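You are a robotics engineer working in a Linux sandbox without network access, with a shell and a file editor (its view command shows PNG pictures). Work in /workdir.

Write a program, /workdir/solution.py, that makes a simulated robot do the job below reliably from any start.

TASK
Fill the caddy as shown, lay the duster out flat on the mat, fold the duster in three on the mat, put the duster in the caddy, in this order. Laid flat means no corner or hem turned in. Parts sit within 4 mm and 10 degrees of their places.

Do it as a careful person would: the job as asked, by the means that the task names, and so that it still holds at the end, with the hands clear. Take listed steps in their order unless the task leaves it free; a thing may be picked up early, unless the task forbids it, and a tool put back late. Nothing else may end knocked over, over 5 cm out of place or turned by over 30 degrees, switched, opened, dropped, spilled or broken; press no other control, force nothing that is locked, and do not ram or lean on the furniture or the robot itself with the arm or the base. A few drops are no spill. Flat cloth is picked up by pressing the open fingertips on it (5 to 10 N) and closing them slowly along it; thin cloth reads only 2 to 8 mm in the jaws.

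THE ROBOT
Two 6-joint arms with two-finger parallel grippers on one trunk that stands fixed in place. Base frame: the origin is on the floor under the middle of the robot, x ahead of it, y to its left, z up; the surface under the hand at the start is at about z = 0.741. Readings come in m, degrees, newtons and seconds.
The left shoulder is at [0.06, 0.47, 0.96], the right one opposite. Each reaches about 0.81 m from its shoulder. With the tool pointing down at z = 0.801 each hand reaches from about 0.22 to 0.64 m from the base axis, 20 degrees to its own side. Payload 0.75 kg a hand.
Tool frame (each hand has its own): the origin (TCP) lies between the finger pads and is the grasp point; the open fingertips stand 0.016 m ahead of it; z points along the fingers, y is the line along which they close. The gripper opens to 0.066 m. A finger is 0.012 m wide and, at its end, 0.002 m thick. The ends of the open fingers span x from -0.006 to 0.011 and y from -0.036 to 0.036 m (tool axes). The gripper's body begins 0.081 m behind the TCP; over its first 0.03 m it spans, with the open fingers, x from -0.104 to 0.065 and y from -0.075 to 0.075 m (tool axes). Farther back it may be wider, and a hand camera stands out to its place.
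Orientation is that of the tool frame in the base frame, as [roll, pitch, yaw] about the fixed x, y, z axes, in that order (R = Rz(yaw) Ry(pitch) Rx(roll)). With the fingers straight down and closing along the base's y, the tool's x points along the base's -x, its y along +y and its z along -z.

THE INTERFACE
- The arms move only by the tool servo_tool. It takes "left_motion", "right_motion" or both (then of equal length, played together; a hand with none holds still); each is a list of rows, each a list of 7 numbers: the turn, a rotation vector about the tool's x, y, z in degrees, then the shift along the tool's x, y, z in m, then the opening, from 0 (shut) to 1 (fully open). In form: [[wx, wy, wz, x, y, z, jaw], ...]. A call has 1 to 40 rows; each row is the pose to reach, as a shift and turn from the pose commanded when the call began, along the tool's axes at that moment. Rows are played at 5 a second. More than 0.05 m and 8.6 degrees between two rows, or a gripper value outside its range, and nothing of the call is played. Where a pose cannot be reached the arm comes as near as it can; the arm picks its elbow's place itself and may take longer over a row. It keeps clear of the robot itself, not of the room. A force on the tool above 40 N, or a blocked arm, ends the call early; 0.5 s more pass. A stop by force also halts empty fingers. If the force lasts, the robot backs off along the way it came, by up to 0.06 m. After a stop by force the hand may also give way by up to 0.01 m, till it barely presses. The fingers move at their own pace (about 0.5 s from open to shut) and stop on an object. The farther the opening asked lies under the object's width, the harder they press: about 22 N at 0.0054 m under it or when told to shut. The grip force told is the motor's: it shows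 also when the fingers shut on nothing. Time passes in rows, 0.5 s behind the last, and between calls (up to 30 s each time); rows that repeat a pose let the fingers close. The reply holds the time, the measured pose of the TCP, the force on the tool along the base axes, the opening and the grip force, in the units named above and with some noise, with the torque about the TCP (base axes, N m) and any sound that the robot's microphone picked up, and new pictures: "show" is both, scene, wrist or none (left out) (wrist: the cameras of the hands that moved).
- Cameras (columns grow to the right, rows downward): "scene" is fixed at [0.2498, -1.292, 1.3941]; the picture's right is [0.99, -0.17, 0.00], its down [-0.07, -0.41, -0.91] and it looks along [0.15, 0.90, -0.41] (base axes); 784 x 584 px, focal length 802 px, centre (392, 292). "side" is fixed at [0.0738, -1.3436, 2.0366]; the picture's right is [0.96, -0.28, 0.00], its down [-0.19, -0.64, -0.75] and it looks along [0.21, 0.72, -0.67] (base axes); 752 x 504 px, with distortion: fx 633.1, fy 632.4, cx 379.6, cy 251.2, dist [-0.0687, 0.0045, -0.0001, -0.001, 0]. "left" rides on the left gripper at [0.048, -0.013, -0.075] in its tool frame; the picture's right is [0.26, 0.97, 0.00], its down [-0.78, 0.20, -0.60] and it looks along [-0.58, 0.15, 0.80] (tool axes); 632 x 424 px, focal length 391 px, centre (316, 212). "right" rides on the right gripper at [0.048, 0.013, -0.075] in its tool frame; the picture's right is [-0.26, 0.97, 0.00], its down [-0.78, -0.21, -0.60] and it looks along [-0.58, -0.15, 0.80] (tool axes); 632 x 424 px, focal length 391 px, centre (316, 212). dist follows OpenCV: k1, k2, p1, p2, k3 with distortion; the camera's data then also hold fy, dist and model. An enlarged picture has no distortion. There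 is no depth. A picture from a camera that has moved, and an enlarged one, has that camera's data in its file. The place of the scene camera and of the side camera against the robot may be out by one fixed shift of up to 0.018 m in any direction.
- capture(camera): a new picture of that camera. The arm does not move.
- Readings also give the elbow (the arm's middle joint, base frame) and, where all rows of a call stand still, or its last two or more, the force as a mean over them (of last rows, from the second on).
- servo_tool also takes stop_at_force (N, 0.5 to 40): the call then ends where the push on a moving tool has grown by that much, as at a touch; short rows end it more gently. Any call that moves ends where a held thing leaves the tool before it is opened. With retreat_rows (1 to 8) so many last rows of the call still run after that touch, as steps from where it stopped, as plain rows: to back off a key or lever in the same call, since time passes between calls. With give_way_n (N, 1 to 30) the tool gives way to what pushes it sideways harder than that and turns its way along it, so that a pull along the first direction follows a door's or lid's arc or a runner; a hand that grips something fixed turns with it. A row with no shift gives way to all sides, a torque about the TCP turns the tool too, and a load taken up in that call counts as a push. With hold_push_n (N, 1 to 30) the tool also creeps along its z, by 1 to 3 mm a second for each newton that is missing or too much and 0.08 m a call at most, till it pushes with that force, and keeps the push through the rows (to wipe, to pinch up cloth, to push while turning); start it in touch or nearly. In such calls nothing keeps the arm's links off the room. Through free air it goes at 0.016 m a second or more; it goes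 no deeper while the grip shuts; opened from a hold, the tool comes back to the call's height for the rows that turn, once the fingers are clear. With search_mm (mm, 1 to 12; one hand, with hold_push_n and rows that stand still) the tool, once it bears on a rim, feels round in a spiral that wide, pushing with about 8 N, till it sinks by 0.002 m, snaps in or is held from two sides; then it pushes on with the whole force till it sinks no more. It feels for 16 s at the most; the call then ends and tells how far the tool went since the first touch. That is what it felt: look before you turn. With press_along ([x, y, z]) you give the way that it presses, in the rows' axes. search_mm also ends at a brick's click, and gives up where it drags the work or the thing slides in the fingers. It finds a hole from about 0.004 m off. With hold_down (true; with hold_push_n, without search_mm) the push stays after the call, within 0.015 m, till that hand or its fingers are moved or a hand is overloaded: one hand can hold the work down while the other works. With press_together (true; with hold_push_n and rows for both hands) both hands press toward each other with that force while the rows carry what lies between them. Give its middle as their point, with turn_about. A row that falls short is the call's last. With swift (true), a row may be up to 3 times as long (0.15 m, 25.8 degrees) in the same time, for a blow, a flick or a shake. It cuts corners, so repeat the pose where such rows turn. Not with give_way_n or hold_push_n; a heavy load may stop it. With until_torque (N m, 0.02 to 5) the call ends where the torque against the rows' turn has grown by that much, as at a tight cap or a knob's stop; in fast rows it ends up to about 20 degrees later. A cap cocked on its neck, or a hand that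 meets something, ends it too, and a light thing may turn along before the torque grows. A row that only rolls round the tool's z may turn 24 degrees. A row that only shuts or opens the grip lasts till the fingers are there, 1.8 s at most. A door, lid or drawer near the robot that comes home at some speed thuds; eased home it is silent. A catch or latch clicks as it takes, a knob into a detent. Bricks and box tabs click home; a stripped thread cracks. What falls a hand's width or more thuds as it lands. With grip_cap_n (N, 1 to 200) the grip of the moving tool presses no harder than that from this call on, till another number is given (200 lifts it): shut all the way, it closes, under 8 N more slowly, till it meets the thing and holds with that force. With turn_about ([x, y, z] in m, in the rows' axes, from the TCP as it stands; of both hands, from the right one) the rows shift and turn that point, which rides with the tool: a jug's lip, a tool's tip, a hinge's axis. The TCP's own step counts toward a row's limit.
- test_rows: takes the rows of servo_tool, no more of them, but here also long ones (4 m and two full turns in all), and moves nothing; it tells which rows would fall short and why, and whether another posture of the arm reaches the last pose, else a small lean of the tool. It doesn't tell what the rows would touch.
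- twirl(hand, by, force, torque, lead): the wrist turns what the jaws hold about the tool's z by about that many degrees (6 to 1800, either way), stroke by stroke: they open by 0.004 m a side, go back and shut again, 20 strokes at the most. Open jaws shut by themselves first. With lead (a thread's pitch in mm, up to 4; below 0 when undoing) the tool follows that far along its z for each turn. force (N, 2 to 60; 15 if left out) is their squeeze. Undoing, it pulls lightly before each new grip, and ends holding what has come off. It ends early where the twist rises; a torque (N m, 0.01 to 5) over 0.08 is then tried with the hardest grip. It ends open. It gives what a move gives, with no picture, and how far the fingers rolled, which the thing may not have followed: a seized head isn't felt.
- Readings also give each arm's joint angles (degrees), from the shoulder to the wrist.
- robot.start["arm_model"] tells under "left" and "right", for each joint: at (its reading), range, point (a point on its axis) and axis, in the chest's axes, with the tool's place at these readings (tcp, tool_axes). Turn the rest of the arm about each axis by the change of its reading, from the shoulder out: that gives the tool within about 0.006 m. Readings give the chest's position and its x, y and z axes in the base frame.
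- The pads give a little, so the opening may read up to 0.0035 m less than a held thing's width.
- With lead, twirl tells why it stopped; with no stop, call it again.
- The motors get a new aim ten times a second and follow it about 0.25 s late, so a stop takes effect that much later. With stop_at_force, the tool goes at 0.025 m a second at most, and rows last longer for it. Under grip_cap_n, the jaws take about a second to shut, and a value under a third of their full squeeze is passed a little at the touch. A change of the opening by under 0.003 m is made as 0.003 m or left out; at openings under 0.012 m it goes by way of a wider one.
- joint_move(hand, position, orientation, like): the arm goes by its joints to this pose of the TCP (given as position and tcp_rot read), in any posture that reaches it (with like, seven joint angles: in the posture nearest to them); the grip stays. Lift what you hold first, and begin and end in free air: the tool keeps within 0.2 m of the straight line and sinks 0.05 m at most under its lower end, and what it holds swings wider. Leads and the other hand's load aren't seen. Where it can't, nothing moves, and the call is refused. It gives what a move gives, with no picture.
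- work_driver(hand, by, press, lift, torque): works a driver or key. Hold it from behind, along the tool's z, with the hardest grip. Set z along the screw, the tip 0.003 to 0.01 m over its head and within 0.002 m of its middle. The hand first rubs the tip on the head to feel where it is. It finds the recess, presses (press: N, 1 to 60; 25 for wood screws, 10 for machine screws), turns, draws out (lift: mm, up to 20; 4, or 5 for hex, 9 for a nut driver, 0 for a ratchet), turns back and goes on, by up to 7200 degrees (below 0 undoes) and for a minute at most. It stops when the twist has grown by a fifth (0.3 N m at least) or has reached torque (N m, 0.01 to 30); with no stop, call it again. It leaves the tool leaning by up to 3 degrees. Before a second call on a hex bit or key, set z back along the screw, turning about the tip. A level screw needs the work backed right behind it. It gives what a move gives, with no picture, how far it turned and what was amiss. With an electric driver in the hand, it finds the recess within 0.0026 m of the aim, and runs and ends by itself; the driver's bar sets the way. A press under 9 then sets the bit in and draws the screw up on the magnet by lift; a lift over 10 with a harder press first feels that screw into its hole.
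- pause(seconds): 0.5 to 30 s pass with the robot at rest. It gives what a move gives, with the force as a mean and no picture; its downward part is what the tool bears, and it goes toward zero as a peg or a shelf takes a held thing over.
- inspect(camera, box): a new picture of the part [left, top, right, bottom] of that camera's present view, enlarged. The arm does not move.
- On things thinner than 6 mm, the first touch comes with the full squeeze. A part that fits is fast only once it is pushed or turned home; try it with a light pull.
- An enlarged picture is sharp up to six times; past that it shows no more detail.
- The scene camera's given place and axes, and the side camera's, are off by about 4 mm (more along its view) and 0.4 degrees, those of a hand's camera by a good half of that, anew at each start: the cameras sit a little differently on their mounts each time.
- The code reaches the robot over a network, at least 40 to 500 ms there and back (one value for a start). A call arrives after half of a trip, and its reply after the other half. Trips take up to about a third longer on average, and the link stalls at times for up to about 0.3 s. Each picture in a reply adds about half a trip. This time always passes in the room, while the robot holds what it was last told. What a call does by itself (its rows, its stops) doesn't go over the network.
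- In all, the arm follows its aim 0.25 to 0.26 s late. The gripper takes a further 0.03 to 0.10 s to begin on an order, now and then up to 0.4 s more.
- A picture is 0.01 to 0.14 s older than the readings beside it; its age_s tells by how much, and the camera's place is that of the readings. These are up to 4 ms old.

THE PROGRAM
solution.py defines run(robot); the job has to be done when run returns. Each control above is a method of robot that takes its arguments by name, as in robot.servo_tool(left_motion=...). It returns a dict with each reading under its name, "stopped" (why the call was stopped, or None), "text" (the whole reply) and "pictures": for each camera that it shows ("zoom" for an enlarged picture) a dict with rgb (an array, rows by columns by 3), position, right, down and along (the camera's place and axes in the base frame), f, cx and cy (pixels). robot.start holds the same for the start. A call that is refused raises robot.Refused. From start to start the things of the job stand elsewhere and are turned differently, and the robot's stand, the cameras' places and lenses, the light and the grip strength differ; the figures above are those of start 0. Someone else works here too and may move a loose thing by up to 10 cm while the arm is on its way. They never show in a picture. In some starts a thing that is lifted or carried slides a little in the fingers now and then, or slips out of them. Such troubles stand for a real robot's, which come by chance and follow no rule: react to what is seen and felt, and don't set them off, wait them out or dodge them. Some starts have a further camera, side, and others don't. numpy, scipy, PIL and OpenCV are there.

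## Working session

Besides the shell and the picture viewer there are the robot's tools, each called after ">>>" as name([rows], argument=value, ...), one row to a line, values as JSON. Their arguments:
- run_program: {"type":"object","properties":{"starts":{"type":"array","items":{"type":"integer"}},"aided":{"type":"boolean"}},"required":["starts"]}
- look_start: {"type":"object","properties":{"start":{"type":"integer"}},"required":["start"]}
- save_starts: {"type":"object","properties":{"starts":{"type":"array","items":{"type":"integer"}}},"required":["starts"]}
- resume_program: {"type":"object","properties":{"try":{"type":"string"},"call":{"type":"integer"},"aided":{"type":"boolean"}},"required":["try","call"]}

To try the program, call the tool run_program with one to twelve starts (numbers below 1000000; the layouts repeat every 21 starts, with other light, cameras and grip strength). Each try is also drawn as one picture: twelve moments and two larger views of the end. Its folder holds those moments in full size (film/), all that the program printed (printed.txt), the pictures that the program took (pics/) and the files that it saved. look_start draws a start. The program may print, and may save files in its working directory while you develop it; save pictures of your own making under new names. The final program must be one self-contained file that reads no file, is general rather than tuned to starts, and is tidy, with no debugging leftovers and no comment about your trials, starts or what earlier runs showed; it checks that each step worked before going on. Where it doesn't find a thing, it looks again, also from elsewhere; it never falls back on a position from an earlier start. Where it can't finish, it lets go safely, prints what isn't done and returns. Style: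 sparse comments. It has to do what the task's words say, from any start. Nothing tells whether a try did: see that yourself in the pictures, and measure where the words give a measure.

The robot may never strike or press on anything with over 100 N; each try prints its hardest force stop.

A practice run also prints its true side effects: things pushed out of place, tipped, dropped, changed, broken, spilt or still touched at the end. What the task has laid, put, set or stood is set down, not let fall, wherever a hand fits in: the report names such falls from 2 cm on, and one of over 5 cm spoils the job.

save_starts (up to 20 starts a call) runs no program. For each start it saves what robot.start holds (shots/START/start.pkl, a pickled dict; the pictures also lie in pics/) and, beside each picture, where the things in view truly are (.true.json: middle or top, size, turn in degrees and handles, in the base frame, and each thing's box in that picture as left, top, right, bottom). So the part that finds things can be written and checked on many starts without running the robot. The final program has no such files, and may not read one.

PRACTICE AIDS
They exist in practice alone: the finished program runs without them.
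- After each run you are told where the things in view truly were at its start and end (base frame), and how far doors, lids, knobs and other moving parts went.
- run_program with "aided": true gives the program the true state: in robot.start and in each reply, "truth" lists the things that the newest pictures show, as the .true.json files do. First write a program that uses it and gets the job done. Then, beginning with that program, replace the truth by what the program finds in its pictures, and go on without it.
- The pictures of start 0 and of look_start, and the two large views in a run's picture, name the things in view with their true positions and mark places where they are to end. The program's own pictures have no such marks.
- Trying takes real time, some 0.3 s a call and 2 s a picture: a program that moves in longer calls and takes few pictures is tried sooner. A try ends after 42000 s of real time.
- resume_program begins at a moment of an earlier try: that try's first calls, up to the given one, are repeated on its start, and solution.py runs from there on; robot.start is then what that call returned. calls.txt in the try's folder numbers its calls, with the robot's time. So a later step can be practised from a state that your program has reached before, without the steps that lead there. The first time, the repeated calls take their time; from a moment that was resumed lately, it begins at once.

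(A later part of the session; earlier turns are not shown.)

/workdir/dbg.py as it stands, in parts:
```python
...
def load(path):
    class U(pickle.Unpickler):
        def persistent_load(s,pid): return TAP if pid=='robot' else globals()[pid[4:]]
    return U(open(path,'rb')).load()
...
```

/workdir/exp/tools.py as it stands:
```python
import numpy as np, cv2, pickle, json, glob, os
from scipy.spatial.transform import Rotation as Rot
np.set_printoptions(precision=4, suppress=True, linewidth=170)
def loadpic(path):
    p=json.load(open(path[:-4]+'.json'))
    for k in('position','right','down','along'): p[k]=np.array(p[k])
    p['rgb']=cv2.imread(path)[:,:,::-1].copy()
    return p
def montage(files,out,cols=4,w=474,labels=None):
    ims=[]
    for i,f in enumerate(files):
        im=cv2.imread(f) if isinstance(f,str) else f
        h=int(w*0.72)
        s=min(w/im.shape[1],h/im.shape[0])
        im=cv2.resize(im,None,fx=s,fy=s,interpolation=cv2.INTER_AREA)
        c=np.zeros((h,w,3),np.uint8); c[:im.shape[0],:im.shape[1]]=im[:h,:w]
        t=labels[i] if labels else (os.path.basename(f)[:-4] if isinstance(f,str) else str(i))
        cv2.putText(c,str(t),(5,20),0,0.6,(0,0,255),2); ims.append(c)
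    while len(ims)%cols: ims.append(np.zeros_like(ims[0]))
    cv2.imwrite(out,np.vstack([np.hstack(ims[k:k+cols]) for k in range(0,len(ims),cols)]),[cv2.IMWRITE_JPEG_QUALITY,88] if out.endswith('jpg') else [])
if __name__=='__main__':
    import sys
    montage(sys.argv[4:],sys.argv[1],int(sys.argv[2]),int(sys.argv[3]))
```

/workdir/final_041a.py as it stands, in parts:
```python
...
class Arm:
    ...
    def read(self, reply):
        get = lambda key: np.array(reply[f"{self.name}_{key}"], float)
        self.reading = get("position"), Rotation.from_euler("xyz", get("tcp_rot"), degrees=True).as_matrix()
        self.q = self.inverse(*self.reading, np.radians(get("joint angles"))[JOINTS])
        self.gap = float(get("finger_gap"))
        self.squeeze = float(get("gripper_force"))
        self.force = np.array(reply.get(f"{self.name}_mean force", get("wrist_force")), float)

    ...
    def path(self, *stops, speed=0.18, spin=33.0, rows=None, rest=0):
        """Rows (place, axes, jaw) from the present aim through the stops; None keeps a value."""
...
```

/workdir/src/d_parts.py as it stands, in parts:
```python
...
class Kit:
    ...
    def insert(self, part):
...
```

```bash
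cd /workdir; python - <<'EOF'
import pickle,glob,sys
sys.path.insert(0,'exp')
from tools import montage
def pics(d,calls):
    log=pickle.load(open(d+'/log.pkl','rb')); fs=sorted(glob.glob(d+'/pics/*.png'),key=lambda f:int(f.split('/')[-1].split('_')[0]))
    idx=[(i,c) for i,e in enumerate(log) for c in e[2]['pictures']]
    off=len(fs)-len(idx); m={}
    for (i,c),f in zip(idx[::-1],fs[::-1]): m[i]=f
    return [m[c] for c in calls]
a=pics('runs/048_start270',[332,333,386,387,396,404]); b=pics('runs/048_start271',[384,385,399,431]); print(a,b)
montage(a+b,'/tmp/a.png',4,470)
EOF
grep -v "carried\|duster \[\[\|caddy\|view " runs/048_start270/notes.txt | tail -22 | cut -c1-170;  grep -v "carried\|duster \[\[\|caddy\|view \|corner \[\|pinch" runs/048_start272/notes.txt | awk '/\] tray/{f=1} f' | cut -c1-90 | paste - - | head -60
```

```text
['runs/048_start270/pics/376_left.png', 'runs/048_start270/pics/377_right.png', 'runs/048_start270/pics/434_left.png', 'runs/048_start270/pics/435_right.png', 'runs/048_start270/pics/444_right.png', 'runs/048_start270/pics/452_right.png'] ['runs/048_start271/pics/430_left.png', 'runs/048_start271/pics/431_right.png', 'runs/048_start271/pics/446_right.png', 'runs/048_start271/pics/479_right.png']
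[547 t=906] see 0.258 1.0 [0.2778 0.1122] 63 -44 [78, None] [([0.476, -0.018]), ([0.567, 0.019]), ([0.314, 0.147])]
[547 t=906] SPREAD -1
[549 t=909] corner [0.3136 0.1473] 4 False [-2. -1.] 7 False
[550 t=909] MISHAP the duster is not where it was
[555 t=915] see 0.258 1.0 [0.2767 0.1129] 64 -44 [76, None] [([0.477, -0.018]), ([0.566, 0.02 ]), ([0.313, 0.147])]
[555 t=915] SHAKE left
[558 t=922] corner [0.4769 -0.0183] 89 False [-2. 6.] 89 False
[564 t=931] pinch [(0.0014, 23.7)]
[572 t=948] see 0.316 1.0 [0.3347 0.0942] 44 42 [None, None] [([0.611, -0.06 ]), ([0.336, 0.142])]
[572 t=948] SHAKE left
[575 t=955] corner [0.3357 0.1417] -24 False [-1. -1.] -22 False
[580 t=967] pinch [(0.0014, 29.5)]
[589 t=986] see 0.313 1.0 [0.3206 0.1254] 82 -30 [None, None] [([0.54, 0.04]), ([0.341, 0.154]), ([0.578, -0.074]), ([0.589, -0.017])]
[589 t=986] SHAKE left
[592 t=992] corner [0.341 0.1539] -71 False [-0. 2.] -73 False
[598 t=1001] pinch [(0.0014, 25.1)]
[607 t=1020] see 0.477 1.0 [0.3468 0.1632] 90 30 [None, 186] [([0.604, -0.047]), ([0.325, 0.16 ]), ([0.577, -0.095]), ([0.541, 0.061])]
[607 t=1020] SHAKE left
[610 t=1027] corner [0.3246 0.16 ] -46 False [-1. 1.] -46 False
[614 t=1034] pinch [(0.0014, 29.9)]
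[630 t=1062] FAILED the duster was not found
[633 t=1066] end
[386 t=523] tray 0.315 [-0.1368 -0.0564] [0.1356 0.0711] 0.86 1.0	[403 t=564] see 0.4 1.0 [0.2885 0.1336] 37 35 [101, 30] [([0.336, -0.214]), ([0.562, -0.04
[403 t=564] SPREAD -1	[429 t=603] see 0.287 1.0 [0.2907 0.1231] 70 0 [50, 131] [([0.356, -0.126]), ([0.453, -0.0
[429 t=603] SPREAD -1	[438 t=620] STOPPED stopped in row 3 (left hand): the held thing left the tool; the comman
[456 t=652] see 0.3 1.0 [0.2835 0.1397] 65 -4 [11, 89] [([0.324, -0.132]), ([0.467, -0.082	[456 t=652] SHAKE right
[474 t=690] see 0.46 1.0 [0.2541 0.2007] 75 28 [None, 129] [([0.477, 0.052]), ([0.305, -0.	[474 t=690] SPREAD 1
[476 t=694] MISHAP the duster's corner is not where it was	[481 t=698] see 0.474 1.0 [0.2429 0.2154] 98 9 [None, 125] [([0.478, 0.051]), ([0.299, -0.
[481 t=698] SPREAD 1	[483 t=702] MISHAP the duster's corner is not where it was
[488 t=707] see 0.475 1.0 [0.2424 0.2162] 97 8 [None, 124] [([0.478, 0.052]), ([0.302, -0.	[488 t=707] SHAKE right
[504 t=738] see 0.47 1.0 [0.2744 0.1785] 60 -38 [63, None] [([0.527, -0.037]), ([0.296, -0	[504 t=738] nudge [0.4435 -0.1167] [0.0559 -0.0079]
[510 t=748] wiped right p [0.5029 -0.1206 0.763 ] err [1.2 1.8 2.9] [0.4 0.1 0.4] F [-14.9	[514 t=753] see 0.499 1.0 [0.2672 0.1966] 66 -30 [None, None] [([0.482, 0.049]), ([0.538, 
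[514 t=753] SHAKE right	[536 t=782] MISHAP the duster's corner is not where it was
[541 t=787] see 0.486 1.0 [0.2634 0.1974] 66 -30 [None, None] [([0.488, 0.045]), ([0.318, 	[541 t=787] SHAKE left
[567 t=832] see 0.427 1.0 [0.2737 0.1506] 43 -25 [None, None] [([0.531, -0.003]), ([0.559,	[567 t=832] SHAKE left
[570 t=838] MISHAP the duster's corner is not where it was	[575 t=843] see 0.438 1.0 [0.2776 0.1533] 42 -27 [82, None] [([0.513, -0.014]), ([0.566, 0
[575 t=843] SPREAD -1	[591 t=882] see 0.55 1.0 [0.2566 0.2454] 96 16 [94, 121] [([0.535, -0.026]), ([0.283, -0.0
[591 t=882] nudge [0.4878 -0.0072] [0.072 -0.0101]	[597 t=893] wiped right p [0.5539 -0.0165 0.7635] err [-2.7 4.2 1.2] [0.3 0.4 0.3] F [-17.
[601 t=898] see 0.604 1.0 [0.2644 0.2411] 70 19 [86, None] [([0.348, -0.096]), ([0.601, -0	[601 t=898] SPREAD -1
[604 t=902] MISHAP the hands would meet	[609 t=908] see 0.604 1.0 [0.2635 0.2414] 73 20 [98, None] [([0.354, -0.1 ]), ([0.602, -0.
[609 t=908] SPREAD -1	[612 t=912] MISHAP the hands would meet
[617 t=918] see 0.602 1.0 [0.2639 0.2414] 74 20 [94, None] [([0.35 , -0.099]), ([0.601, -0	[617 t=918] SPREAD -1
[620 t=923] MISHAP the hands would meet	[625 t=929] see 0.604 1.0 [0.2635 0.2414] 73 20 [96, None] [([0.352, -0.099]), ([0.602, -0
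[625 t=929] SPREAD -1	[628 t=933] MISHAP the hands would meet
[633 t=939] see 0.604 1.0 [0.2641 0.241 ] 74 20 [97, None] [([0.352, -0.1 ]), ([0.602, -0.	[633 t=939] SHAKE right
[648 t=975] see 0.386 1.0 [0.269 0.165] 98 26 [71, 71] [([0.34 , -0.172]), ([0.544, -0.07 	[648 t=975] SPREAD 1
[666 t=1006] see 0.474 1.0 [0.3229 0.1801] 117 1 [None, 52] [([0.462, 0.033]), ([0.629, -0	[666 t=1006] slide right [0.4741 -0.0026] [-0.0632 -0.0014] 1.0 -1 -2
[672 t=1017] wiped right p [0.4143 -0.0069 0.7619] err [4.2 -1.9 -0. ] [-0.1 -0. -0.3] F [	[676 t=1021] see 0.469 1.0 [0.3193 0.1863] 122 -1 [None, 48] [([0.572, -0.141]), ([0.565, 
[676 t=1021] SPREAD 1	[694 t=1060] see 0.477 1.0 [0.329 0.1966] 121 2 [None, None] [([0.638, -0.149]), ([0.612, 
[694 t=1060] slide right [0.463 -0.0085] [-0.0597 0.0058] 1.0 -2 -7	[699 t=1070] wiped right p [0.4068 -0.0034 0.7617] err [3.8 -0.4 0. ] [0.1 -0.2 -0.3] F [1
[703 t=1074] see 0.489 1.0 [0.267 0.2605] 155 -38 [28, 28] [([0.393, -0.013]), ([0.598, -0	[703 t=1074] SHAKE right
[719 t=1114] see 0.365 1.0 [0.2992 0.1339] 88 31 [None, None] [([0.326, -0.167]), ([0.544,	[719 t=1114] SHAKE right
[736 t=1145] see 0.435 1.0 [0.2991 0.162 ] 95 16 [None, None] [([0.321, -0.167]), ([0.558,	[736 t=1145] SHAKE right
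[754 t=1178] see 0.374 1.0 [0.2716 0.1749] 111 45 [63, None] [([0.308, -0.166]), ([0.468, 	[754 t=1178] nudge [0.5267 -0.1056] [0.0406 -0.0057]
[758 t=1186] wiped right p [0.5611 -0.1078 0.7634] err [-5.4 4.2 1.6] [0.5 0.6 0.3] F [-17	[762 t=1191] see 0.36 1.0 [0.259 0.1696] 103 -43 [52, None] [([0.343, -0.173]), ([0.606, -
[762 t=1191] SHAKE right	[779 t=1223] see 0.456 1.0 [0.3023 0.1607] 79 -38 [46, None] [([0.318, -0.177]), ([0.556, 
[779 t=1223] SPREAD -1	[798 t=1254] see 0.538 1.0 [0.2632 0.2509] 128 30 [45, None] [([0.318, -0.139]), ([0.54 , 
[798 t=1254] SPREAD -1	[816 t=1284] see 0.57 1.0 [0.2667 0.258 ] 143 35 [49, None] [([0.339, -0.154]), ([0.552, -
[816 t=1284] SHAKE left	[832 t=1315] see 0.319 1.0 [0.2983 0.1223] 46 -30 [202, 81] [([0.311, 0.154]), ([0.565, -0
[832 t=1315] SPREAD 1	[850 t=1349] see 0.531 1.0 [0.3016 0.2039] 85 -6 [None, 21] [([0.615, -0.166]), ([0.431, -
[850 t=1349] slide left [0.4803 0.0285] [-0.0634 0.0015] 1.0 6 26	[854 t=1358] wiped left p [0.4185 0.0319 0.7617] err [1.9 1.7 0. ] [0.2 -0.1 0.2] F [12.5 
[858 t=1362] see 0.536 1.0 [0.3033 0.2087] 91 4 [None, 29] [([0.579, -0.143]), ([0.382, -0	[858 t=1362] SPREAD 1
[876 t=1396] see 0.57 1.0 [0.3081 0.21 ] 88 -5 [None, 33] [([0.621, -0.179]), ([0.424, -0.	[876 t=1396] SHAKE left
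[892 t=1427] see 0.308 1.0 [0.2892 0.1289] 90 -30 [48, None] [([0.523, -0.047]), ([0.314, 	[892 t=1427] SPREAD -1
[908 t=1459] see 0.475 1.0 [0.3294 0.1775] 98 -5 [44, None] [([0.356, 0.146]), ([0.324, -0	[908 t=1459] SPREAD -1
[926 t=1494] see 0.494 1.0 [0.3511 0.1754] 102 -7 [None, None] [([0.402, -0.208]), ([0.354	[926 t=1494] SHAKE right
[929 t=1500] MISHAP the duster's corner is not where it was	[934 t=1505] see 0.502 1.0 [0.3553 0.1757] 101 -7 [None, None] [([0.393, -0.218]), ([0.352
[934 t=1505] SHAKE left	[950 t=1541] see 0.288 1.0 [0.3582 0.1115] 57 43 [106, None] [([0.582, -0.09 ]), ([0.328, 
[950 t=1541] SPREAD -1	[968 t=1577] see 0.659 1.0 [0.2807 0.2623] 92 -22 [28, 88] [([0.472, -0.234]), ([0.328, 0.
[968 t=1577] SPREAD -1	[974 t=1594] STOPPED stopped in row 2 (right hand): the held thing left the tool; the comm
[985 t=1615] see 0.671 1.0 [0.2747 0.2679] 97 -24 [None, 100] [([0.472, -0.22 ]), ([0.329,	[985 t=1615] SPREAD 1
[1001 t=1650] FAILED the duster could not be brought further	[1004 t=1656] end
```

View /tmp/a.png

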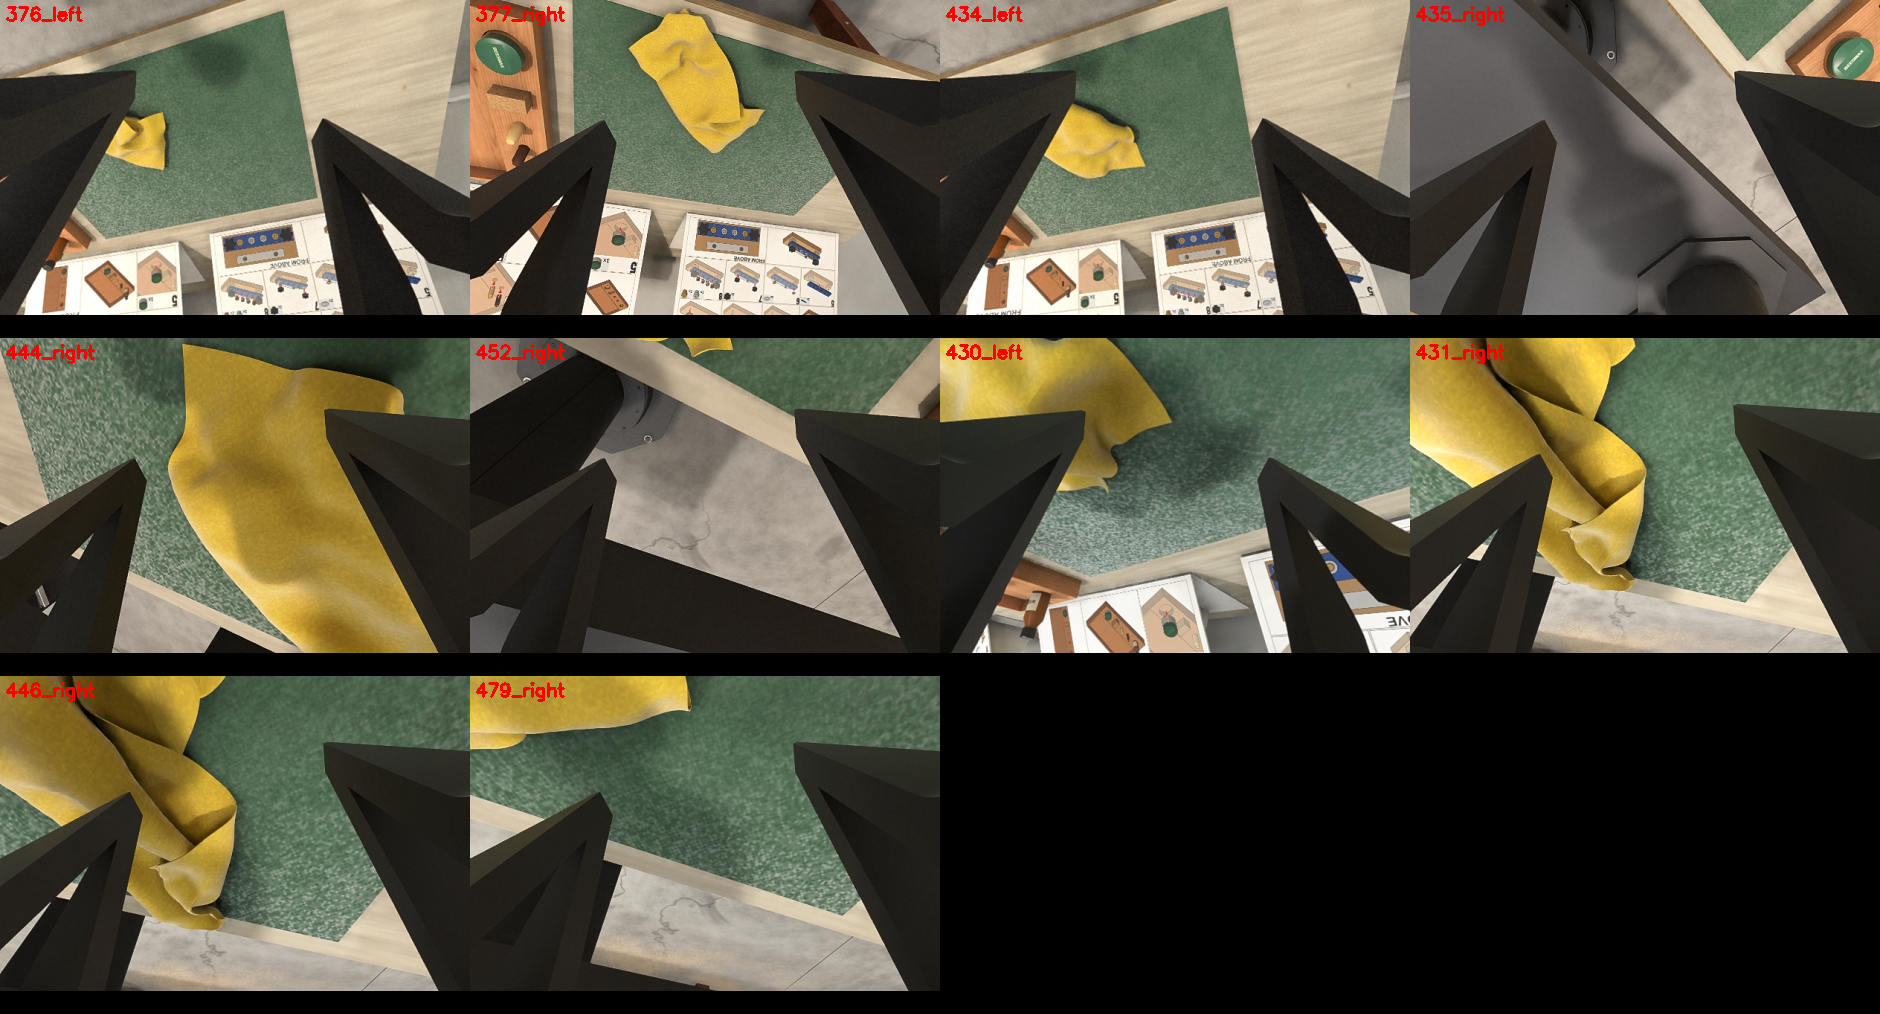

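```bash
cd /workdir; python - <<'EOF'
import pickle,numpy as np
for s,rng in ((270,range(370,406)),(271,range(360,378))):
    log=pickle.load(open(f'runs/048_start{s}/log.pkl','rb'))
    print(s, log[0][2]['arm_model']['right']['range'], log[0][2]['arm_model']['right']['at'])
    for i in rng:
        n,kw,r=log[i]
        if n=='servo_tool' and 'right_motion' in kw: print(i,len(kw['right_motion']),r['right_position'],r['right_tcp_rot'],r['right_joint angles'],r['stopped'],[l[:150] for l in r['text'].split('\n') if ':' not in l[:24]][:2])
EOF
```

```text
270 [[-175.0, 175.0], [-104.0, 70.0], [0.0, 0.0], [2.0, 178.0], [-175.0, 175.0], [-105.0, 126.0], [-175.0, 175.0]] [52.57, 20.28, 0.0, 75.7, 0.06, 84.76, 52.47]
372 14 [0.3064, -0.1124, 0.8458] [178.3, -0.6, 144.9] [55.1, 24.2, 0.0, 99.0, 0.8, 55.2, 89.7] None ["right joints allow a turn about the tool's z of: [80.0, -260.0]"]
374 29 [0.3224, -0.1317, 0.7766] [-179.0, 0.7, -40.9] [51.9, 31.6, 0.0, 102.2, 0.9, 45.1, -87.8] None ["right joints allow a turn about the tool's z of: [260.0, -80.0]"]
375 2 [0.3223, -0.1326, 0.7619] [-179.3, 0.7, -40.9] [51.8, 33.6, 0.0, 102.2, 0.9, 43.4, -88.0] None ["right joints allow a turn about the tool's z of: [260.0, -80.0]"]
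376 1 [0.3224, -0.1326, 0.7619] [-179.2, 0.7, -40.9] [51.8, 33.6, 0.0, 102.2, 0.9, 43.4, -88.0] None ["right joints allow a turn about the tool's z of: [260.0, -80.0]"]
377 4 [0.3233, -0.1314, 0.7619] [-178.8, 0.7, -40.9] [51.8, 33.6, 0.0, 102.2, 0.9, 42.9, -88.0] None ["right joints allow a turn about the tool's z of: [260.0, -80.0]"]
378 3 [0.3222, -0.135, 0.7701] [-179.8, 0.5, -40.8] [51.7, 32.5, 0.0, 102.2, 0.7, 45.0, -88.0] None ["right joints allow a turn about the tool's z of: [260.0, -80.0]"]
379 40 [0.3768, -0.1123, 0.8067] [-179.1, -0.9, 41.3] [48.1, 35.5, 0.0, 87.5, 1.0, 56.0, -173.7] None ["right joints allow a turn about the tool's z of: [350.0, 0.0]"]
380 2 [0.358, -0.1252, 0.7771] [-179.1, -1.2, 42.0] [48.8, 35.3, 0.0, 94.9, 1.0, 48.4, -173.9] None ["right joints allow a turn about the tool's z of: [350.0, 0.0]"]
381 1 [0.3566, -0.126, 0.7645] [-179.1, -1.0, 42.1] [48.9, 36.7, 0.0, 95.2, 1.0, 47.0, -173.9] None ["right joints allow a turn about the tool's z of: [350.0, 0.0]"]
382 6 [0.3415, -0.1438, 0.7627] [-178.9, -1.4, 42.1] [48.8, 33.7, 0.0, 102.0, 1.3, 42.8, -174.3] None ["right joints allow a turn about the tool's z of: [350.0, 0.0]"]
383 3 [0.3237, -0.1634, 0.7627] [-179.1, -1.3, 42.2] [49.0, 30.3, 0.0, 108.8, 1.1, 39.5, -174.1] None ["right joints allow a turn about the tool's z of: [350.0, 0.0]"]
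384 3 [0.321, -0.1646, 0.8207] [-179.2, -0.7, 42.6] [49.1, 22.5, 0.0, 107.7, 0.9, 48.9, -174.1] None ["right joints allow a turn about the tool's z of: [350.0, 0.0]"]
385 13 [0.211, -0.1666, 1.0365] [175.3, -9.8, 62.5] [66.7, -9.8, 0.0, 106.2, -5.6, 74.2, -174.4] None ["left joints allow a turn about the tool's z of: [200.0, -140.0]", "right joints allow a turn about the tool's z of: [350.0, 0.0]"]
388 4 [0.229, -0.2006, 1.1276] [-179.0, -1.0, 52.0] [57.4, -7.3, 0.0, 85.3, 0.9, 100.9, -174.5] None ["left joints allow a turn about the tool's z of: [200.0, -140.0]", "right joints allow a turn about the tool's z of: [350.0, 0.0]"]
391 2 [0.2115, -0.2157, 1.1285] [-179.0, -0.9, 53.2] [58.6, -11.4, 0.0, 89.4, 0.9, 101.0, -174.5] None ["left joints allow a turn about the tool's z of: [200.0, -140.0]", "right joints allow a turn about the tool's z of: [350.0, 0.0]"]
395 14 [0.4946, -0.0583, 0.837] [-155.0, -15.4, 13.4] [38.0, 42.5, 0.0, 73.1, 24.7, 42.8, -173.9] None ["right joints allow a turn about the tool's z of: [350.0, 0.0]"]
397 1 [0.4962, -0.0594, 0.834] [-154.7, -15.1, 13.0] [37.8, 42.8, 0.0, 73.0, 25.2, 42.7, -174.1] None ["left joints allow a turn about the tool's z of: [200.0, -140.0]", "right joints allow a turn about the tool's z of: [350.0, 0.0]"]
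398 2 [0.4954, -0.0622, 0.8633] [-155.9, -16.1, 15.5] [37.7, 40.0, 0.0, 72.2, 23.0, 46.3, -174.2] None ["left joints allow a turn about the tool's z of: [200.0, -140.0]", "right joints allow a turn about the tool's z of: [350.0, 0.0]"]
399 11 [0.2014, -0.2242, 1.1225] [-179.3, -0.7, 53.7] [59.7, -13.9, 0.0, 93.0, 0.6, 100.1, -174.0] None ["left joints allow a turn about the tool's z of: [160.0, -180.0]", "right joints allow a turn about the tool's z of: [350.0, 0.0]"]
402 13 [0.2943, -0.1825, 0.8469] [-178.7, -1.3, 43.5] [50.2, 14.5, 0.0, 114.5, 1.5, 49.5, -174.3] None ["left joints allow a turn about the tool's z of: [160.0, -180.0]", "right joints allow a turn about the tool's z of: [350.0, 0.0]"]
405 1 [0.2944, -0.1825, 0.8466] [-178.7, -1.2, 43.5] [50.2, 14.6, 0.0, 114.5, 1.5, 49.5, -174.3] None ["left joints allow a turn about the tool's z of: [160.0, -180.0]", "right joints allow a turn about the tool's z of: [350.0, 0.0]"]
271 [[-175.0, 175.0], [-104.0, 70.0], [0.0, 0.0], [2.0, 178.0], [-175.0, 175.0], [-105.0, 126.0], [-175.0, 175.0]] [51.58, 15.18, 0.0, 75.98, 0.02, 89.57, 51.48]
361 18 [0.3568, -0.1792, 0.8464] [178.8, 1.4, -41.6] [43.8, 22.8, 0.0, 101.1, 1.5, 57.4, -95.5] None ["right joints allow a turn about the tool's z of: [270.0, -80.0]"]
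363 6 [0.3293, -0.1544, 0.7768] [179.0, 1.0, -41.6] [49.0, 30.8, 0.0, 103.8, 1.3, 46.5, -90.3] None ["right joints allow a turn about the tool's z of: [260.0, -80.0]"]
364 1 [0.3259, -0.1535, 0.7735] [178.7, 1.4, -41.0] [49.3, 31.2, 0.0, 104.0, 1.8, 46.2, -91.0] None ["right joints allow a turn about the tool's z of: [260.0, -80.0]"]
365 2 [0.3252, -0.1553, 0.7608] [178.2, 1.2, -40.9] [49.3, 32.9, 0.0, 104.0, 1.6, 44.9, -91.0] None ["right joints allow a turn about the tool's z of: [260.0, -80.0]"]
366 4 [0.3275, -0.153, 0.7606] [179.1, 1.2, -41.0] [49.3, 32.9, 0.0, 104.0, 1.6, 44.0, -90.9] None ["right joints allow a turn about the tool's z of: [260.0, -80.0]"]
367 3 [0.3254, -0.1551, 0.7688] [178.1, 1.2, -41.0] [49.3, 31.9, 0.0, 103.9, 1.6, 46.1, -91.0] None ["right joints allow a turn about the tool's z of: [260.0, -80.0]"]
368 40 [0.3836, -0.1225, 0.8047] [-178.7, 1.3, 39.3] [46.5, 36.4, 0.0, 86.2, 1.7, 58.5, -173.8] None ["right joints allow a turn about the tool's z of: [350.0, 0.0]"]
369 2 [0.3655, -0.1379, 0.7742] [-178.8, 1.0, 39.5] [46.8, 36.1, 0.0, 94.1, 1.7, 50.7, -173.8] None ["right joints allow a turn about the tool's z of: [350.0, 0.0]"]
370 1 [0.3624, -0.1379, 0.7613] [-179.0, 1.4, 39.8] [47.2, 37.6, 0.0, 94.3, 1.5, 49.2, -173.6] None ["right joints allow a turn about the tool's z of: [350.0, 0.0]"]
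371 6 [0.3442, -0.1551, 0.761] [-179.0, 1.0, 39.6] [47.4, 34.0, 0.0, 101.6, 1.7, 45.2, -173.5] None ["right joints allow a turn about the tool's z of: [350.0, 0.0]"]
372 3 [0.3243, -0.1734, 0.7616] [-179.2, 1.3, 40.0] [47.8, 30.7, 0.0, 108.3, 1.5, 42.2, -173.4] None ["right joints allow a turn about the tool's z of: [350.0, 0.0]"]
373 3 [0.3226, -0.1736, 0.8194] [-179.1, 1.6, 40.5] [47.9, 23.0, 0.0, 107.3, 1.4, 51.2, -173.5] None ["right joints allow a turn about the tool's z of: [350.0, 0.0]"]
374 15 [0.2252, -0.1638, 1.1166] [-176.2, 13.2, 54.1] [58.8, 7.5, 0.0, 70.8, 5.4, 114.4, -173.2] None ["left joints allow a turn about the tool's z of: [210.0, -130.0]", "right joints allow a turn about the tool's z of: [340.0, 0.0]"]
377 5 [0.2089, -0.2032, 1.1191] [-176.2, 13.0, 53.0] [57.7, -1.2, 0.0, 81.2, 5.2, 112.6, -173.5] None ["left joints allow a turn about the tool's z of: [190.0, -150.0]", "right joints allow a turn about the tool's z of: [340.0, 0.0]"]
```

```bash
cd /workdir; python - <<'EOF'
import pickle,numpy as np,glob,re
for f in sorted(glob.glob('runs/0[34]*/log.pkl')):
    log=pickle.load(open(f,'rb'))
    out=[]
    for a in('left','right'):
        q=np.array([e[2][a+'_joint angles'][6] for e in log if a+'_joint angles' in e[2]])
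        if len(q) and np.abs(q).max()>160: out.append((a,q.min(),q.max(),int((np.abs(q)>170).sum())))
    if out: print(f.split('/')[1],out)
for d in('048_start272','031_start180','031_start185','031_start168'):
    L=open(f'runs/{d}/notes.txt').read().split('\n'); log=pickle.load(open(f'runs/{d}/log.pkl','rb'))
    i0=[i for i,l in enumerate(L) if re.match(r'\[\d+ t=\d+\] end \[',l)][0]
    for l in L[i0:i0+14]:
        if 'STOPPED' in l:
            n=int(l[1:].split()[0]); print(d,l[:150])
            for e in log[n-3:n+2]: print('   ',len(e[1].get('right_motion',[])),e[2].get('right_position'),e[2].get('right_wrist_force'),e[2].get('right_finger_gap'),e[2]['right_joint angles'][3])
EOF
```

```text
033_start173 [('left', np.float64(-172.3), np.float64(108.5), 5)]
048_start270 [('left', np.float64(-175.2), np.float64(111.4), 13), ('right', np.float64(-175.5), np.float64(103.5), 185)]
048_start271 [('right', np.float64(-174.4), np.float64(103.2), 322)]
048_start272 [349 t=464] STOPPED stopped in row 6 (right hand): the force on the tool passed its limit at 41 N (the readings are from after the stop); the commande
    1 [0.5003, -0.131, 0.771] [-14.9, -11.1, 2.4] 0.0518 61.7
    1 [0.5017, -0.1301, 0.7722] [-16.0, -11.0, 2.7] 0.0518 60.8
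    2 [0.5, -0.1306, 0.7579] [3.0, 2.3, 17.3] 0.0524 61.1
    10 [0.5015, -0.1373, 0.7571] [-0.4, -0.5, 3.7] 0.0298 59.8
    1 [0.5046, -0.1396, 0.7595] [0.4, -1.8, 7.6] 0.0068 59.7
048_start272 [361 t=479] STOPPED stopped in row 7 (right hand): the force on the tool passed its limit at 40 N (the readings are from after the stop); the commande
    6 [0.4983, -0.1361, 0.7719] [-9.3, -6.0, 4.0] 0.0518 63.1
    1 [0.5019, -0.1347, 0.7733] [-13.4, -9.6, 3.8] 0.0518 62.8
    2 [0.5001, -0.1368, 0.758] [4.2, 3.2, 18.4] 0.0524 63.0
    10 [0.5028, -0.1381, 0.757] [6.4, 6.7, 1.8] 0.017 61.3
    1 [0.5027, -0.1396, 0.7579] [14.2, 11.9, 3.5] 0.0022 61.7
031_start180 [407 t=584] STOPPED stopped in row 5 (right hand): the force on the tool passed its limit at 40 N (the readings are from after the stop); the commande
Traceback (most recent call last):
  File "<stdin>", line 15, in <module>
KeyError: 'right_joint angles'
```

```bash
cd /workdir; python - <<'EOF'
import pickle,numpy as np,glob,re
rows=[]
for f in sorted(glob.glob('runs/0[2-4]*/notes.txt')):
    L=open(f).read().split('\n')
    idx=[i for i,l in enumerate(L) if re.match(r'\[\d+ t=\d+\] end \[',l)]
    if not idx: continue
    log=pickle.load(open(f.replace('notes.txt','log.pkl'),'rb'))
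    for k,i in enumerate(idx):
        n0=int(L[i][1:].split()[0]); nxt=idx[k+1] if k+1<len(idx) else len(L)
        seg=L[i:min(nxt,i+10)]; pl=[l for l in seg if '] pinch' in l]
        if not pl: continue
        n1=int(pl[0][1:].split()[0]); ab=[l for l in seg if '] above duster' in l]; lag=None
        if ab:
            top=sorted(x[2] for x in eval(re.search(r'(\[\[.*\]\])',ab[0])[1]))[::-1]; lag=round((top[0]-top[1])*1e3)
        j=[j for j in range(n0+1,n1+1) if len(log[j][1].get('right_motion',[]))==10 and log[j][1]['right_motion'][-1][-1]==0]
        if not j: continue
        j=j[0]; a,b,c=log[j-1][2],log[n1-1][2],log[n1][2]
        rows.append((round((b['right_position'][1]-a['right_position'][1])*1e3),f.split('/')[1],k,'gap',c['right_finger_gap'],'lag',lag,'Fz',a['right_wrist_force'][2],'F',b['right_wrist_force'],'STOP' if log[j][2]['stopped'] else '',a['right_joint angles'][3]))
for r in sorted(rows): print(*r)
EOF
```

```text
-9 048_start272 0 gap 0.0022 lag None Fz 17.3 F [0.4, -1.8, 7.6] STOP 61.1
-6 020_start128 0 gap 0.0025 lag 12 Fz 18.6 F [14.5, 9.2, 7.0] STOP 61.0
-5 031_start180 0 gap 0.0019 lag 105 Fz 18.2 F [-4.9, -4.7, 4.7] STOP 66.6
-3 048_start272 1 gap 0.0022 lag None Fz 18.4 F [14.2, 11.9, 3.5] STOP 63.0
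9 020_start127 0 gap 0.0021 lag 78 Fz 16.8 F [-12.7, -14.5, 14.8]  62.2
10 031_start175 0 gap 0.0027 lag 15 Fz 17.5 F [-15.9, -15.2, 12.8]  60.6
11 020_start132 0 gap 0.0021 lag 36 Fz 14.5 F [-13.3, -14.2, 13.0]  61.8
11 022_start142 0 gap 0.0021 lag 25 Fz 17.8 F [-16.2, -17.7, 11.9]  60.6
11 031_start168 0 gap 0.0025 lag 51 Fz 17.9 F [13.7, 10.7, 1.8] STOP 61.1
11 031_start185 0 gap 0.0034 lag 17 Fz 17.3 F [8.7, 6.1, 0.2] STOP 61.6
11 037_start180 1 gap 0.0025 lag 22 Fz 18.3 F [-13.3, -13.2, 14.7]  68.6
11 040_start229 0 gap 0.0023 lag 19 Fz 16.1 F [-7.4, -8.3, 11.8]  62.0
11 040_start230 0 gap 0.0029 lag 32 Fz 15.8 F [-11.9, -14.7, 14.1]  61.6
11 048_start276 1 gap 0.0026 lag 9 Fz 18.2 F [-11.3, -15.3, 13.3]  61.6
11 048_start279 2 gap 0.0024 lag 24 Fz 13.3 F [-14.5, -13.2, 10.8]  62.0
12 022_start149 0 gap 0.0022 lag 43 Fz 17.0 F [-15.5, -15.5, 12.9]  61.6
12 035_start182 0 gap 0.002 lag None Fz 17.0 F [-9.9, -10.9, 11.1]  61.2
12 036_start127 0 gap 0.0025 lag None Fz 14.0 F [-13.3, -13.4, 12.1]  63.0
12 048_start280 0 gap 0.0021 lag None Fz 16.8 F [-14.3, -16.0, 13.7]  60.7
13 031_start182 0 gap 0.002 lag 123 Fz 17.3 F [-13.2, -15.3, 9.5]  62.0
13 034_start170 0 gap 0.0031 lag 17 Fz 15.6 F [-10.0, -11.1, 14.0]  93.5
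13 036_start127 1 gap 0.0027 lag 29 Fz 18.8 F [-11.9, -12.3, 11.4]  66.7
13 038_start150 0 gap 0.0022 lag None Fz 15.2 F [-13.9, -15.2, 14.5]  62.6
13 048_start270 0 gap 0.0025 lag 10 Fz 17.1 F [-13.8, -12.3, 12.5]  65.1
13 048_start271 0 gap 0.0054 lag 10 Fz 16.0 F [-14.1, -14.0, 13.1]  61.4
13 048_start273 0 gap 0.003 lag 14 Fz 16.6 F [-4.3, -6.2, 13.5]  62.0
13 048_start273 1 gap 0.0035 lag 4 Fz 17.5 F [-12.8, -13.8, 14.6]  68.6
13 048_start274 0 gap 0.0033 lag 21 Fz 13.5 F [-13.6, -13.5, 11.5]  62.3
13 048_start275 1 gap 0.0026 lag 31 Fz 17.0 F [-10.4, -13.3, 12.4]  60.9
13 048_start275 2 gap 0.0023 lag None Fz 17.4 F [-13.8, -14.0, 12.0]  62.4
13 048_start275 3 gap 0.0025 lag 2 Fz 16.2 F [-15.8, -15.3, 11.8]  62.2
13 048_start277 0 gap 0.005 lag None Fz 14.0 F [-13.1, -16.1, 12.2]  59.6
13 048_start277 2 gap 0.003 lag 25 Fz 16.5 F [-13.1, -15.5, 11.8]  61.2
13 048_start279 0 gap 0.0024 lag None Fz 18.4 F [-13.7, -14.0, 13.9]  60.9
13 048_start279 1 gap 0.0024 lag None Fz 16.1 F [-12.7, -13.6, 13.2]  61.3
14 020_start129 0 gap 0.0026 lag 26 Fz 14.1 F [-15.0, -14.5, 10.4]  62.0
14 022_start145 0 gap 0.0027 lag 45 Fz 17.9 F [-8.8, -11.5, 12.1]  62.1
14 022_start150 0 gap 0.0022 lag 75 Fz 17.2 F [-14.1, -14.4, 12.8]  63.2
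14 031_start169 0 gap 0.0026 lag 6 Fz 14.3 F [-10.8, -11.0, 11.5]  61.7
14 031_start173 0 gap 0.0023 lag 19 Fz 18.1 F [-13.2, -14.4, 14.2]  66.8
14 031_start179 0 gap 0.0027 lag 6 Fz 18.7 F [-14.2, -14.0, 12.6]  61.2
14 031_start186 0 gap 0.0027 lag 34 Fz 18.8 F [-10.4, -12.6, 14.1]  62.8
14 031_start187 0 gap 0.0022 lag 18 Fz 16.7 F [-14.2, -15.8, 14.2]  62.1
14 037_start180 0 gap 0.0025 lag None Fz 16.5 F [-6.9, -8.4, 13.9]  66.6
14 048_start275 0 gap 0.0022 lag None Fz 17.3 F [-15.2, -15.9, 12.0]  62.0
14 048_start276 0 gap 0.0026 lag 22 Fz 17.5 F [-15.5, -14.5, 12.3]  61.8
14 048_start278 1 gap 0.0025 lag None Fz 17.4 F [-13.6, -15.8, 12.7]  62.4
14 048_start278 2 gap 0.0023 lag 22 Fz 18.5 F [-14.4, -14.4, 14.0]  61.7
15 022_start143 0 gap 0.0024 lag 63 Fz 17.0 F [-15.5, -15.2, 10.4]  62.5
15 022_start144 0 gap 0.0026 lag 9 Fz 17.5 F [-15.1, -15.3, 12.8]  61.1
15 022_start148 0 gap 0.0017 lag 222 Fz 15.3 F [-11.9, -12.8, 12.0]  67.3
15 031_start172 0 gap 0.0024 lag 73 Fz 17.5 F [-4.6, -8.0, 14.9]  63.3
15 031_start176 0 gap 0.0024 lag 13 Fz 17.2 F [-10.5, -11.9, 9.1]  70.1
15 034_start183 0 gap 0.0023 lag 3 Fz 14.1 F [-9.1, -13.1, 13.1]  77.5
15 048_start272 2 gap 0.0019 lag 44 Fz 16.4 F [-11.6, -12.0, 11.7]  66.4
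15 048_start274 1 gap 0.0033 lag 3 Fz 18.5 F [-12.5, -12.9, 11.8]  62.4
15 048_start278 0 gap 0.0022 lag None Fz 17.4 F [-11.2, -10.6, 13.0]  61.4
15 048_start280 1 gap 0.0024 lag 41 Fz 17.0 F [-7.9, -10.7, 14.0]  61.0
15 048_start281 0 gap 0.0026 lag 19 Fz 17.4 F [-13.9, -13.6, 14.5]  68.9
16 022_start141 0 gap 0.0024 lag 12 Fz 18.6 F [-12.8, -13.9, 11.9]  62.8
16 034_start169 0 gap 0.0023 lag 3 Fz 15.9 F [-9.4, -11.7, 10.4]  88.5
16 038_start150 1 gap 0.0024 lag 30 Fz 18.3 F [-14.1, -13.3, 10.6]  68.4
16 048_start277 1 gap 0.0027 lag None Fz 16.7 F [-11.5, -15.0, 10.9]  59.8
17 035_start182 1 gap 0.0027 lag 19 Fz 16.3 F [-17.3, -14.8, 10.6]  62.0
```

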